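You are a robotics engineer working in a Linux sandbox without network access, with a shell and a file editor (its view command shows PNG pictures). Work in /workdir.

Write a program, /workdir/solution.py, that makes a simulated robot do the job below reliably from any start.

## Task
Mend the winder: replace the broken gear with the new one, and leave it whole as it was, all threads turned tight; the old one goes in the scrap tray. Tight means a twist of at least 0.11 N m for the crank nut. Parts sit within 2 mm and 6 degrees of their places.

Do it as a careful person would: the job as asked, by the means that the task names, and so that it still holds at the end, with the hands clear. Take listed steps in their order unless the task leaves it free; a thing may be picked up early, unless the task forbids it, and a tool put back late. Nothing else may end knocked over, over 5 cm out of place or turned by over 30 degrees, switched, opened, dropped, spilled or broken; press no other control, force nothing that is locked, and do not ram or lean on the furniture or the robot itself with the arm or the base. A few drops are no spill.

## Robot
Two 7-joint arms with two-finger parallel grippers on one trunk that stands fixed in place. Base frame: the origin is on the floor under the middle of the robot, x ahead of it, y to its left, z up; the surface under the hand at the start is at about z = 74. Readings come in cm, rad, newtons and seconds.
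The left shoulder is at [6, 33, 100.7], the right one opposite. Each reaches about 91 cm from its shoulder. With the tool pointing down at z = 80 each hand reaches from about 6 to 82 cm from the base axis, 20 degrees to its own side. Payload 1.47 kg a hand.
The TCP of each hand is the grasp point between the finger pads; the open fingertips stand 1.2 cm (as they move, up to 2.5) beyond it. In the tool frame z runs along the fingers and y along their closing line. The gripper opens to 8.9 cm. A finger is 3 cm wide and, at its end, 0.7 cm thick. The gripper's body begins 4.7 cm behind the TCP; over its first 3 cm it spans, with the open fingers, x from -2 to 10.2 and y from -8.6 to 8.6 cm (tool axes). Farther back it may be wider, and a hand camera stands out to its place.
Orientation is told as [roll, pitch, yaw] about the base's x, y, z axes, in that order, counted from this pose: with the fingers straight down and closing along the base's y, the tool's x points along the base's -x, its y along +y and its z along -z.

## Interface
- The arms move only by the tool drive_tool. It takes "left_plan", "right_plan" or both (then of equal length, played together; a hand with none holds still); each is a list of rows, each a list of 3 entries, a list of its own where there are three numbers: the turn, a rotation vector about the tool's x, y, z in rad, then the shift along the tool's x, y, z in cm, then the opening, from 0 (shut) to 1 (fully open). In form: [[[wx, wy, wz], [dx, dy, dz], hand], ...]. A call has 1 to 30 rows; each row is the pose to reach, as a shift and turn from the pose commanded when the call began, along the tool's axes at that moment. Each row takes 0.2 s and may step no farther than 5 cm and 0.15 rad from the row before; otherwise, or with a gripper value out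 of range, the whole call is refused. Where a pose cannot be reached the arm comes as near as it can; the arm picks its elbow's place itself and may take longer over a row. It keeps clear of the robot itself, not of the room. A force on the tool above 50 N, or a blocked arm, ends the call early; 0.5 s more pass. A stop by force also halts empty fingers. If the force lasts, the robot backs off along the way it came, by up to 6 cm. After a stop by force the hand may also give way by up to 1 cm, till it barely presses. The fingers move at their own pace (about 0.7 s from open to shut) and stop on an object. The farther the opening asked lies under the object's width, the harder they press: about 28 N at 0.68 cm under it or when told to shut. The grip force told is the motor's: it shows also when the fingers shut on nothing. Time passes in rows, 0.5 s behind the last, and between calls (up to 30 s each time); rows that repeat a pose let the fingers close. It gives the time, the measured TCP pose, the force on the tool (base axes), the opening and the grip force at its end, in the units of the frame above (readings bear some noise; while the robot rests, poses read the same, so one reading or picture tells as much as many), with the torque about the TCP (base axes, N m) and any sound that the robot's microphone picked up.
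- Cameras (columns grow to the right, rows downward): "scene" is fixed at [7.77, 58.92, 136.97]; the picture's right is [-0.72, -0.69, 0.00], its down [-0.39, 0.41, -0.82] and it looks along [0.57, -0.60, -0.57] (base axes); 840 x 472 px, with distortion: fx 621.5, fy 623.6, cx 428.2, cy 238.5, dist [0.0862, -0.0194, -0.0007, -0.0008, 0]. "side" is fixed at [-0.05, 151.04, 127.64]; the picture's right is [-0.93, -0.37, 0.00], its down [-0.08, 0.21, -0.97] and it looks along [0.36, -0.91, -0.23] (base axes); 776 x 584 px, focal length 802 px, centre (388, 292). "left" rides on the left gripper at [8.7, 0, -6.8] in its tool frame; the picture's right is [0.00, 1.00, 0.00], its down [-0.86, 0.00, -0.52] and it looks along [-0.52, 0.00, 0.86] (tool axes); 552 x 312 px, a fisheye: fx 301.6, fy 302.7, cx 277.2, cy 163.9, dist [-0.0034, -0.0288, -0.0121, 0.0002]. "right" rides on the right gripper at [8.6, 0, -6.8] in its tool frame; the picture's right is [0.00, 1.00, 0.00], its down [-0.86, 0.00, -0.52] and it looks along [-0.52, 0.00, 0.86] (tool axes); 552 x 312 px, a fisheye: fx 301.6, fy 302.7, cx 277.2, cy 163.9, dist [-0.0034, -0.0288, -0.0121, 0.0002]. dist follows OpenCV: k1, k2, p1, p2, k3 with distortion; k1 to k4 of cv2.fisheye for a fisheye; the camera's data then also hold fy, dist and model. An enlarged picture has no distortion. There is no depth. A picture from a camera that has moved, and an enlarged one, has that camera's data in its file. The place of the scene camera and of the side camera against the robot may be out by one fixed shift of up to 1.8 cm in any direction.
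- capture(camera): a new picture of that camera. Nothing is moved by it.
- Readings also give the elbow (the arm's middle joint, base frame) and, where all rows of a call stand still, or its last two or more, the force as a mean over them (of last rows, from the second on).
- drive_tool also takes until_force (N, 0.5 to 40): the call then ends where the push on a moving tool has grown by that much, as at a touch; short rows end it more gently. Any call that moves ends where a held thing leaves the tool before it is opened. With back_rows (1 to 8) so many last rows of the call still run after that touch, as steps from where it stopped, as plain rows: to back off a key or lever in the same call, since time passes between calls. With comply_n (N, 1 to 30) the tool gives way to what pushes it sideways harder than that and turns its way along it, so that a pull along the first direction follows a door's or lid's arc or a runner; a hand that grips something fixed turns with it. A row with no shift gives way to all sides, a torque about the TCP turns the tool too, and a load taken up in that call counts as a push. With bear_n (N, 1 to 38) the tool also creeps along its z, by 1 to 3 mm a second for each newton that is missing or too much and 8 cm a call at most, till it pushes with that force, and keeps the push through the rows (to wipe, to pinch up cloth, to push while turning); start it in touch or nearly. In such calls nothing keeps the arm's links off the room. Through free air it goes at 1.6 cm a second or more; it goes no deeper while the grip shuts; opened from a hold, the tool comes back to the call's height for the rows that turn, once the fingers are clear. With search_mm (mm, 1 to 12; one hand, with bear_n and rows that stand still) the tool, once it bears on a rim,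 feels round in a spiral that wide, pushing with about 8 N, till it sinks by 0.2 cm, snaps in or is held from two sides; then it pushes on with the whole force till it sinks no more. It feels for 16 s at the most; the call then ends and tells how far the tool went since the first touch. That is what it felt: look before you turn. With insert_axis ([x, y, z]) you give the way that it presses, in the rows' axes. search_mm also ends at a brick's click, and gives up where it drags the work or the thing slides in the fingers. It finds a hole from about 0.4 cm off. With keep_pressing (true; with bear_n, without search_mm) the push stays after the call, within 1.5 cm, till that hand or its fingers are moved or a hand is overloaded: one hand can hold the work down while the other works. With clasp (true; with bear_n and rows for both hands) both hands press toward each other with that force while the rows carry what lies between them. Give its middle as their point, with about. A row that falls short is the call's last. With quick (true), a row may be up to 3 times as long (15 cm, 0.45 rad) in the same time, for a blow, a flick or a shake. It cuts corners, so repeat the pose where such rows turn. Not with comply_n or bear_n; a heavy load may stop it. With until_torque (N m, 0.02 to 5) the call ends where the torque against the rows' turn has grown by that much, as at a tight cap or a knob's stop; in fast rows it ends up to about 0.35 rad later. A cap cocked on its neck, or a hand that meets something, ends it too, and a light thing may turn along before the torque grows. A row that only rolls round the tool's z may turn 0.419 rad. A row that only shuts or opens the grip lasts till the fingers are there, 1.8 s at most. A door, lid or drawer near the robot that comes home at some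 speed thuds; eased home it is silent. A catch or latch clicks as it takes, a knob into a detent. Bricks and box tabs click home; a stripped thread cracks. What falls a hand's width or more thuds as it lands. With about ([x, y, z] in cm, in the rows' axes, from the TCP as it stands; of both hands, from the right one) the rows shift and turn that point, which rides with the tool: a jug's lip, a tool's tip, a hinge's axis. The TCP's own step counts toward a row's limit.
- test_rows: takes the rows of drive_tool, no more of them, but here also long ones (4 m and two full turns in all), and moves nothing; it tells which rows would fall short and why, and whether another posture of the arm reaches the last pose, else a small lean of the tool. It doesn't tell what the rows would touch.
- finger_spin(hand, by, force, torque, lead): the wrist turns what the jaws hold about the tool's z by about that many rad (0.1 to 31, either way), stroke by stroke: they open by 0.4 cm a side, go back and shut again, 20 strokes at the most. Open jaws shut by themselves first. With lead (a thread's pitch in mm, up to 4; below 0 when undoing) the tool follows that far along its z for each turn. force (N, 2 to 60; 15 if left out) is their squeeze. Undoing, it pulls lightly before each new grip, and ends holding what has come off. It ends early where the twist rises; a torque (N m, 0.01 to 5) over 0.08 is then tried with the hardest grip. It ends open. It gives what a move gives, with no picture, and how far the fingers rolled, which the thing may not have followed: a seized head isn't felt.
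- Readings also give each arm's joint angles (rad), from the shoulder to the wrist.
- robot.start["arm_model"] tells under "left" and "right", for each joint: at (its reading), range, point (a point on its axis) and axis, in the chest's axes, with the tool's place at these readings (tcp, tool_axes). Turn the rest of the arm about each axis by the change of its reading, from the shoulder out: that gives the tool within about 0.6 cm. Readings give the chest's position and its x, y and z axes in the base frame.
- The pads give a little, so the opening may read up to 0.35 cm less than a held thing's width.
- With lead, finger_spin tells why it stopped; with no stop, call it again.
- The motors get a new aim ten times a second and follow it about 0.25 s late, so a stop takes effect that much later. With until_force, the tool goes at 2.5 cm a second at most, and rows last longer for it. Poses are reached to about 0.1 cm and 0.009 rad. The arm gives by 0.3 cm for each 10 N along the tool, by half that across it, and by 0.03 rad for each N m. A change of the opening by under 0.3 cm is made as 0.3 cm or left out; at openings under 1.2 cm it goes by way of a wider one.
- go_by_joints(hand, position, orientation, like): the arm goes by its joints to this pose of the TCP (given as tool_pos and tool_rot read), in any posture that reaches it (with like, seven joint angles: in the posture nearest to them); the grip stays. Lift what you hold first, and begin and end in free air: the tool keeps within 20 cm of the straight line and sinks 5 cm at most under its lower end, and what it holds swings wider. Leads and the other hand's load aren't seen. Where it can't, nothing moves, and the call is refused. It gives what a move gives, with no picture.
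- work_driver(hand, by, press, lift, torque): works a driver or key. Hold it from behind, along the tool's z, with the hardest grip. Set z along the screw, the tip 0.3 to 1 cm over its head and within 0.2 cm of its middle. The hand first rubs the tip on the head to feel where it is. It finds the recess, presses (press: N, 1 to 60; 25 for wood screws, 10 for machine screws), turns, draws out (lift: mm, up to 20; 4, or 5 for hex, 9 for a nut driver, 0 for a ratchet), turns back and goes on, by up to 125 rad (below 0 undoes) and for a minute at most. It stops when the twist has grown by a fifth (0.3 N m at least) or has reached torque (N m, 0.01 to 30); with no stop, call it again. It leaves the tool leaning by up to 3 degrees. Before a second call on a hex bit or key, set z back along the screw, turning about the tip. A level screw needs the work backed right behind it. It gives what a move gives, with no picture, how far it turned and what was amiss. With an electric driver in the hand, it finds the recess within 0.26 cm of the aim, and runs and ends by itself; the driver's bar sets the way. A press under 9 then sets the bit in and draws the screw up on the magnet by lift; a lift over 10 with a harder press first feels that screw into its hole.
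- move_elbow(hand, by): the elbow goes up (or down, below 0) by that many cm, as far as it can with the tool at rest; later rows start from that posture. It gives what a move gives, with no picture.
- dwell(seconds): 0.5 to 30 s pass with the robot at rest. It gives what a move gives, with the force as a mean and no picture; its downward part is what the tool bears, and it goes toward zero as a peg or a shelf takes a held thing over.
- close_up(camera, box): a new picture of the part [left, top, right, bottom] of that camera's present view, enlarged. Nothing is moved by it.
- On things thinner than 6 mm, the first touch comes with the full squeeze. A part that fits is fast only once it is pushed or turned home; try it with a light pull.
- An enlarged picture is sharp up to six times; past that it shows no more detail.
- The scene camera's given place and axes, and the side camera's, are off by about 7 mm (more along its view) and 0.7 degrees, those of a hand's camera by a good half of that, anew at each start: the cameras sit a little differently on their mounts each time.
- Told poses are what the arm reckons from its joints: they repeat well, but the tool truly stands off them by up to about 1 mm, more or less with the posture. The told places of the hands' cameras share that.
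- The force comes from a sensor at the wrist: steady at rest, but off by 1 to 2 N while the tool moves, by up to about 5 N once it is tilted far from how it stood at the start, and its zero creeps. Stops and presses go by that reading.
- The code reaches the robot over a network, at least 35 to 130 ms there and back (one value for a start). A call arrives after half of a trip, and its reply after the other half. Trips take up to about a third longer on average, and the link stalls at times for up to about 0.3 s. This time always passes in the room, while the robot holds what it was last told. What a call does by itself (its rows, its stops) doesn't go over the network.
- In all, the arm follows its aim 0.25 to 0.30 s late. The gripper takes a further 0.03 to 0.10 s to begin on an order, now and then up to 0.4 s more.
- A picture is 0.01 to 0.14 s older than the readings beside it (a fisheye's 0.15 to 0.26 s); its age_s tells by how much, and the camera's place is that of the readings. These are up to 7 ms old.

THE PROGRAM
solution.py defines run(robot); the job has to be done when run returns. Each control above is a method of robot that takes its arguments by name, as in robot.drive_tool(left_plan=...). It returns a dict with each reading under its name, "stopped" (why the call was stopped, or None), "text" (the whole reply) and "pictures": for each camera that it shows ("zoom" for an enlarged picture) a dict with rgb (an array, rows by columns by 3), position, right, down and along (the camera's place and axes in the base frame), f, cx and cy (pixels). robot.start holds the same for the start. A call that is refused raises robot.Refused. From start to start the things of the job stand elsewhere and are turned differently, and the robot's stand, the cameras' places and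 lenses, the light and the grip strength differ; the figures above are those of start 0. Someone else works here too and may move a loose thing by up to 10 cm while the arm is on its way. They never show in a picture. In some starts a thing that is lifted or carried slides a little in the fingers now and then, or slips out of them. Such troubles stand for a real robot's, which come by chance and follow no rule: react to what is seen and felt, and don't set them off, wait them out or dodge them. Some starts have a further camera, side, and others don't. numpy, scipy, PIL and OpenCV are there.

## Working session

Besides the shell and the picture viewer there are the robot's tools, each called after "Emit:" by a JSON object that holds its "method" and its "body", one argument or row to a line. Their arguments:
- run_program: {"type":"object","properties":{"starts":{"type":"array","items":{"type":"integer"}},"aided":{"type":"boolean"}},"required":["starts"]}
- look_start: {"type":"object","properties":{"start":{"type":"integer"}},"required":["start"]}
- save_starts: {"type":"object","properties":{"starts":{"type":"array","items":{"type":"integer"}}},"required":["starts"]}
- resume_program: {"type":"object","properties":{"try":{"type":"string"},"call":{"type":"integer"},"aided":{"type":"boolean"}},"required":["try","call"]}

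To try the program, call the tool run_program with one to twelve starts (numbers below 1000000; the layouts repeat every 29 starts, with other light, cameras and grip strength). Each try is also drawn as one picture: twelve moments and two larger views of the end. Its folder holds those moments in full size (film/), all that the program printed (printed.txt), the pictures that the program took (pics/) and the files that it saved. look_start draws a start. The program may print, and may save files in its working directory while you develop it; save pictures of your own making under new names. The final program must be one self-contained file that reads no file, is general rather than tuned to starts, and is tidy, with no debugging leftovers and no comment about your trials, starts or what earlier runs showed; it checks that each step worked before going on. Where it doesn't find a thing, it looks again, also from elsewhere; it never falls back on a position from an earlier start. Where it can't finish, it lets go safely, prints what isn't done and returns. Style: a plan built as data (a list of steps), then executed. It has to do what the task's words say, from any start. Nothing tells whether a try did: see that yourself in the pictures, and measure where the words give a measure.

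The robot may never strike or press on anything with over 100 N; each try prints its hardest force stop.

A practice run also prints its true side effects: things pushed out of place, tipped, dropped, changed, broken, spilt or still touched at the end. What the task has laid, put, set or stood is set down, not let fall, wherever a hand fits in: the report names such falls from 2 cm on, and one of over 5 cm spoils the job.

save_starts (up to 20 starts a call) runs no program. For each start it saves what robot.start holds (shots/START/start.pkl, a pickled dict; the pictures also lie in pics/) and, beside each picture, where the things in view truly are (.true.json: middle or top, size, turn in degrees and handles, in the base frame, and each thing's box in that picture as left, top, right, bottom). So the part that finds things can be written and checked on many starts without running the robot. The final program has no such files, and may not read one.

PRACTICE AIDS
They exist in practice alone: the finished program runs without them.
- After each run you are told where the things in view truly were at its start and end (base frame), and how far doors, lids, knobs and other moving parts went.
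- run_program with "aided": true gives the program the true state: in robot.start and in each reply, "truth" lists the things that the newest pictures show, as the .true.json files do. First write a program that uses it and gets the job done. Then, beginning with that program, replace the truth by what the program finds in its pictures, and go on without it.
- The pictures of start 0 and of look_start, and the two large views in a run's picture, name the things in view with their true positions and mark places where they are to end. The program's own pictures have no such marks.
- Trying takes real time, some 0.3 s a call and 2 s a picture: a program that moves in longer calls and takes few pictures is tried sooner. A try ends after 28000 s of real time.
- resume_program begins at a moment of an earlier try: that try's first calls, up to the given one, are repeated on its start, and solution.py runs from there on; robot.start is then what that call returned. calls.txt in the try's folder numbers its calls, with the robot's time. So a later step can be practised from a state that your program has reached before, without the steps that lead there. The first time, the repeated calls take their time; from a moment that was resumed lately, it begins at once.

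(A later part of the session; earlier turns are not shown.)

View /workdir/runs/073_start3039/film.png

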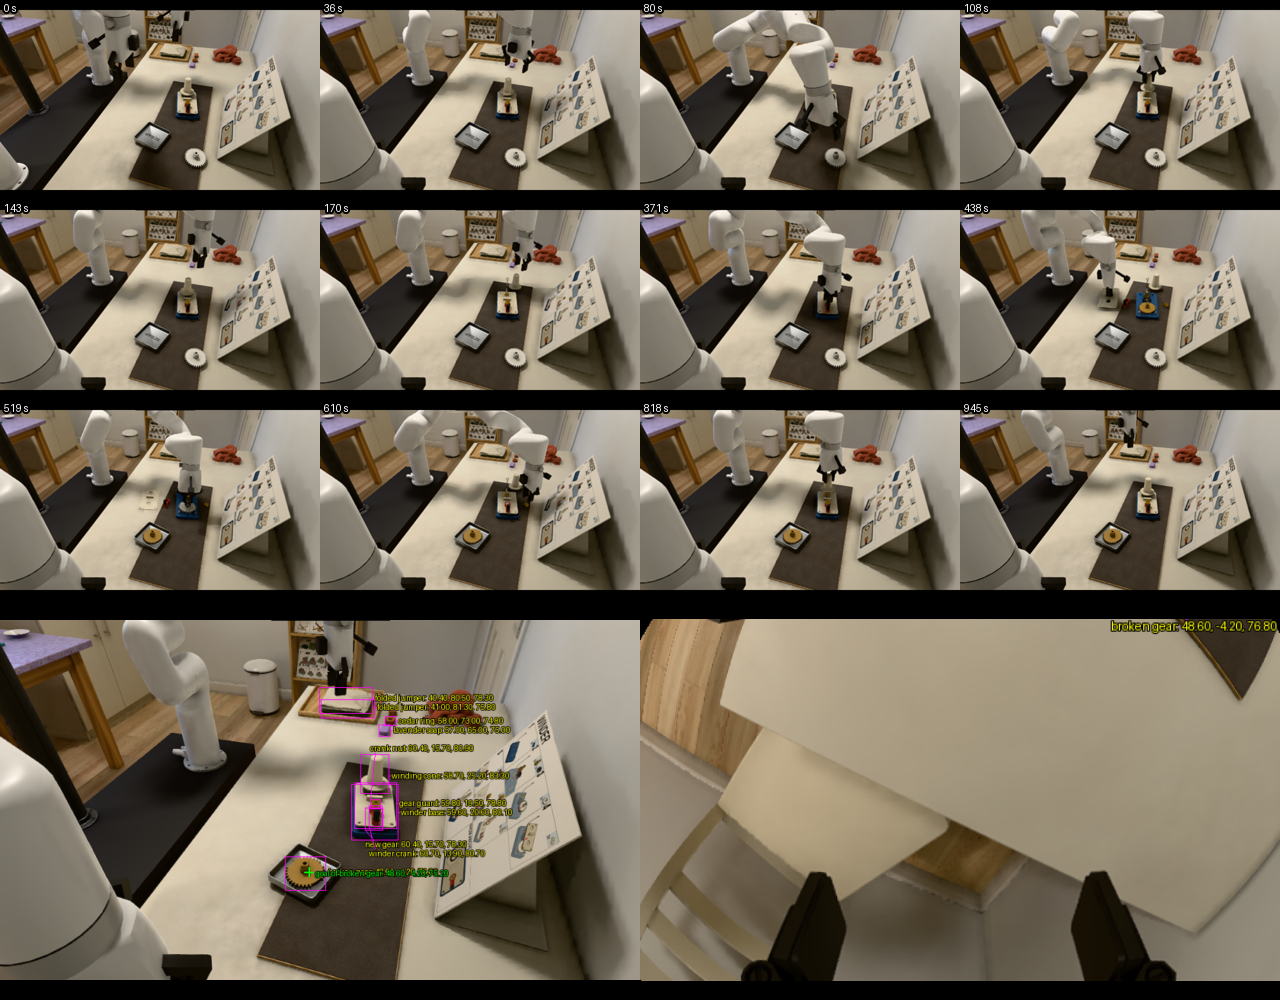

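View /workdir/runs/073_start3038/film.png

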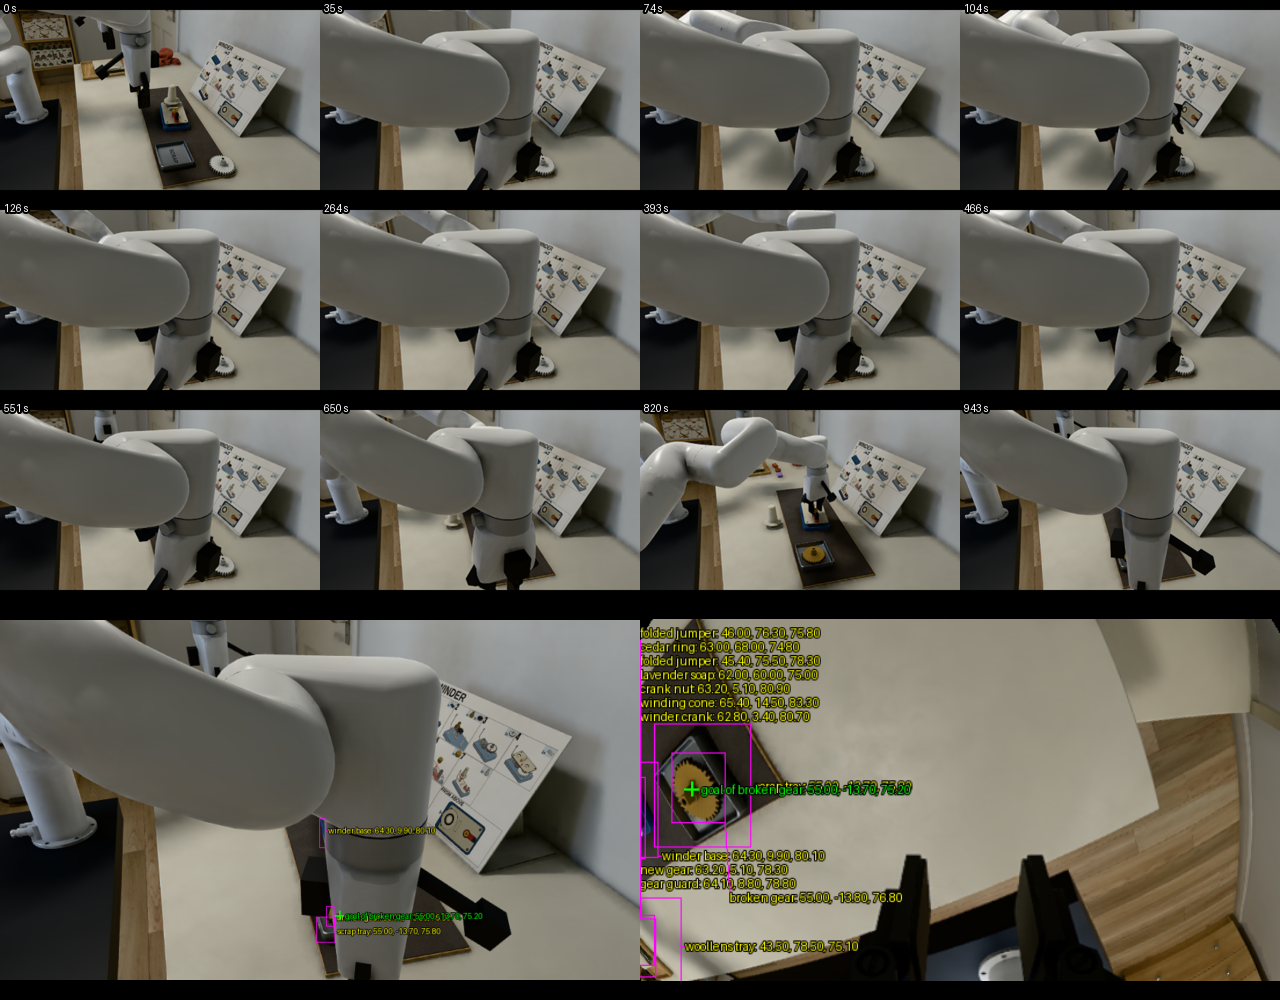

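```bash
cd /workdir && for s in $(seq 3035 3046); do d=runs/073_start$s; echo "== $s: $(cat $d/printed.txt | tr '\n' '|')"; cmp $d/solution.py solution.py; done; ls runs/073_start3039; grep -n -i "spin" runs/073_start3039/calls.txt | cut -c1-260
```

```text
== 3035: 
== 3036: 
== 3037: 
== 3038: the nut slipped out of the left hand; looking again|the nut slipped out of the left hand; looking again|
== 3039: the cone slipped out of the left hand; looking again|
== 3040: 
== 3041: the right camera does not show the broken gear; looking again|
== 3042: 
== 3043: the crank is not where it was; looking again|
== 3044: the fingers did not close on the crank; looking again|
== 3045: the new gear is not where it was; looking again|
== 3046: 
calls.txt
film
film.png
pics
printed.txt
solution.py
62:62 248.5 s finger_spin
64:64 311.1 s finger_spin
66:66 371.5 s finger_spin
204:204 668.5 s finger_spin
206:206 717.9 s finger_spin
208:208 775.5 s finger_spin
210:210 788.0 s finger_spin
```

```bash
cd /workdir && grep -n -i -B1 -A8 "cone" src/b_parts.py | head -80; ls runs/073_start3039/pics | grep png | tr '\n' ' '
```

```text
110-
111:def cone_shape():
112-    shape = Shape(0.18, 0.14)
113-    shape.round(2.1, 0, 1.7)
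114-    shape.rim(circle(2.1), 0)
115-    shape.solid(circle(3.6, corners=24), 1.7, 1.9)
116-    shape.rim(circle(3.61, corners=48), 1.68)
117-    shape.skyline(circle(3.61, corners=48), 1.9)
118-    shape.round(2.1, 1.9, 9.1, top=1.5)
119-    shape.rim(circle(2.1), 1.9)
000_left.png 000_right.png 000_scene.png 000_side.png 004_zoom.png 007_zoom.png 010_zoom.png 013_zoom.png 016_zoom.png 019_zoom.png 021_zoom.png 024_zoom.png 026_zoom.png 030_zoom.png 045_zoom.png 048_zoom.png 050_zoom.png 054_zoom.png 063_zoom.png 071_zoom.png 074_zoom.png 090_zoom.png 097_zoom.png 100_zoom.png 107_zoom.png 115_zoom.png 118_zoom.png 126_zoom.png 133_zoom.png 135_zoom.png 138_zoom.png 146_zoom.png 153_zoom.png 156_zoom.png 159_zoom.png 166_zoom.png 174_zoom.png 176_zoom.png 179_zoom.png 187_zoom.png 190_zoom.png 196_zoom.png 198_zoom.png 201_zoom.png 209_zoom.png 217_zoom.png 219_zoom.png 222_zoom.png 229_zoom.png 232_zoom.png 246_zoom.png 248_zoom.png 251_zoom.png 258_zoom.png 262_zoom.png 269_zoom.png 273_zoom.png 281_zoom.png 284_zoom.png 292_zoom.png 294_zoom.png 296_zoom.png 298_zoom.png 
```

```bash
cd /workdir && sed -n 119,200p src/b_parts.py | grep -n -i -E "cone|square|period" ; grep -n -i "cone" src/e_bench.py; python - <<'E'
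from PIL import Image
d='runs/073_start3039/pics/'
names=['007','010','013','019','063','071','146','153','269','273','292','298']
W=400
ims=[Image.open(d+n+'_zoom.png').convert('RGB') for n in names]
sheet=Image.new('RGB',(W*4,330*3))
for i,im in enumerate(ims):
    im.thumbnail((W,330)); sheet.paste(im,((i%4)*W,(i//4)*330))
sheet.save('/tmp/a.png')
E
```

```text
51:        knuckle = square(1.6) + (0, side * (opening / 2 + 1.5))
90:            Part("cone", cone_shape(), 0, "pale", seat=(PINION_X, 0, 3.78), entry=5.2, tumble=(1.85, 0.26),
152:        wheel = {"new gear": "idler", "crank": "new gear", "cone": "pinion"}.get(part.name)
157:        ways = {"new gear": 4, "cone": 4, "nut": 12}.get(part.name, 1)
178:                and other not in self.base.members() and "cone" in (part.name, other.name)]
```

View /tmp/a.png

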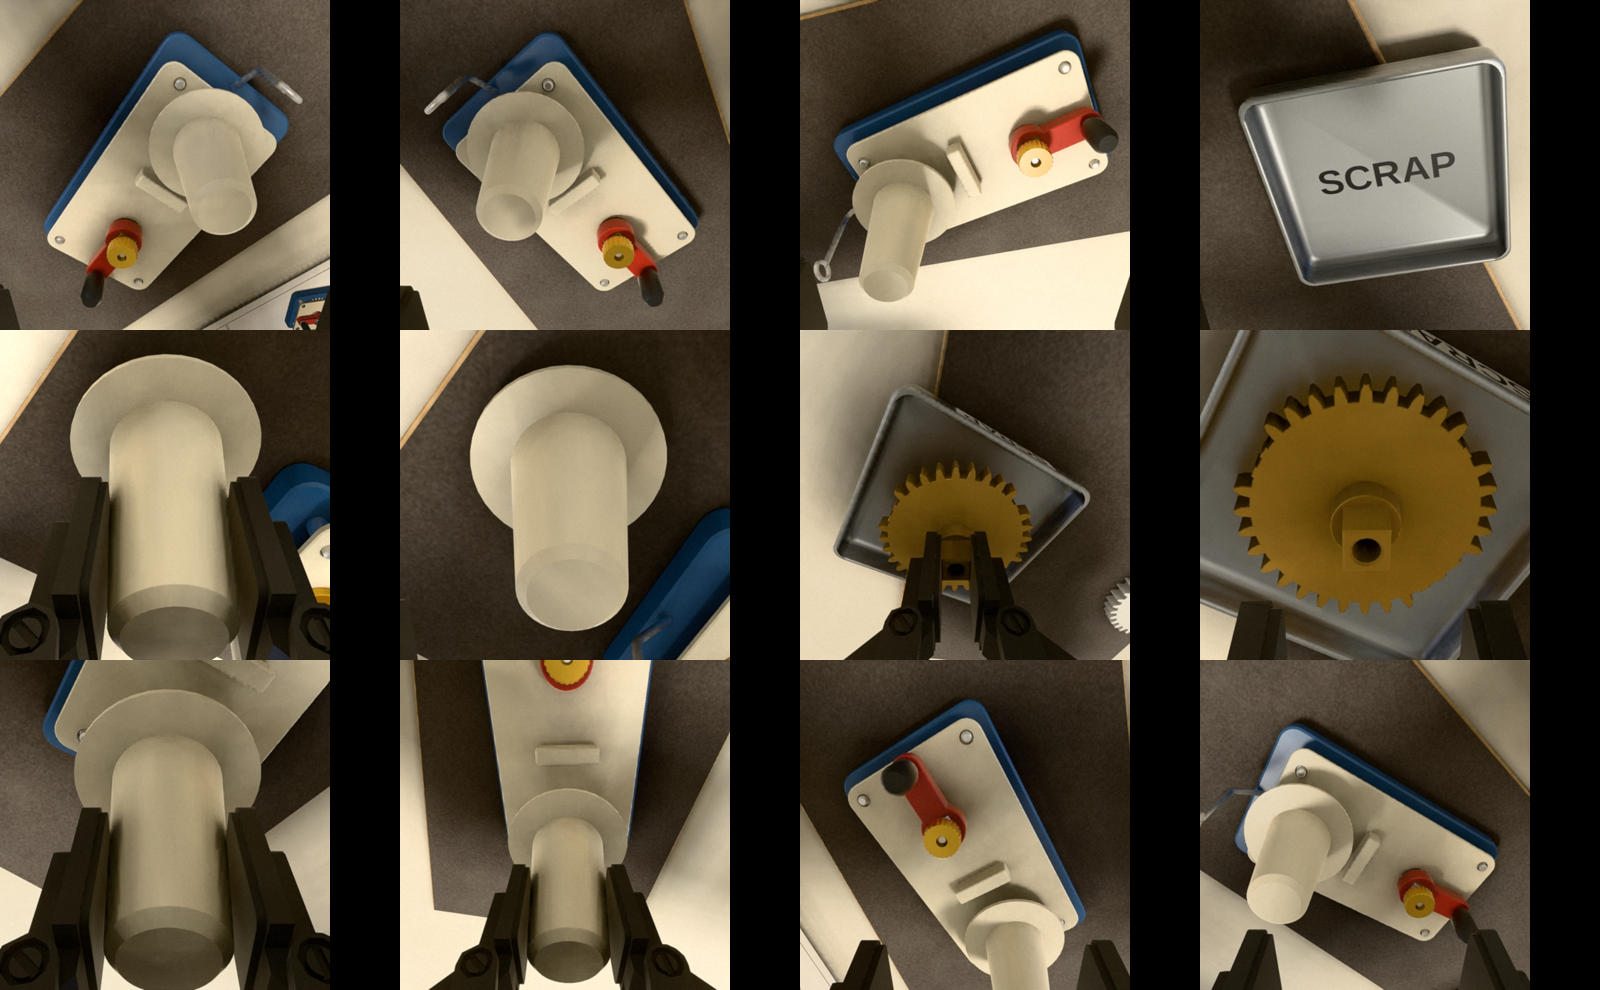

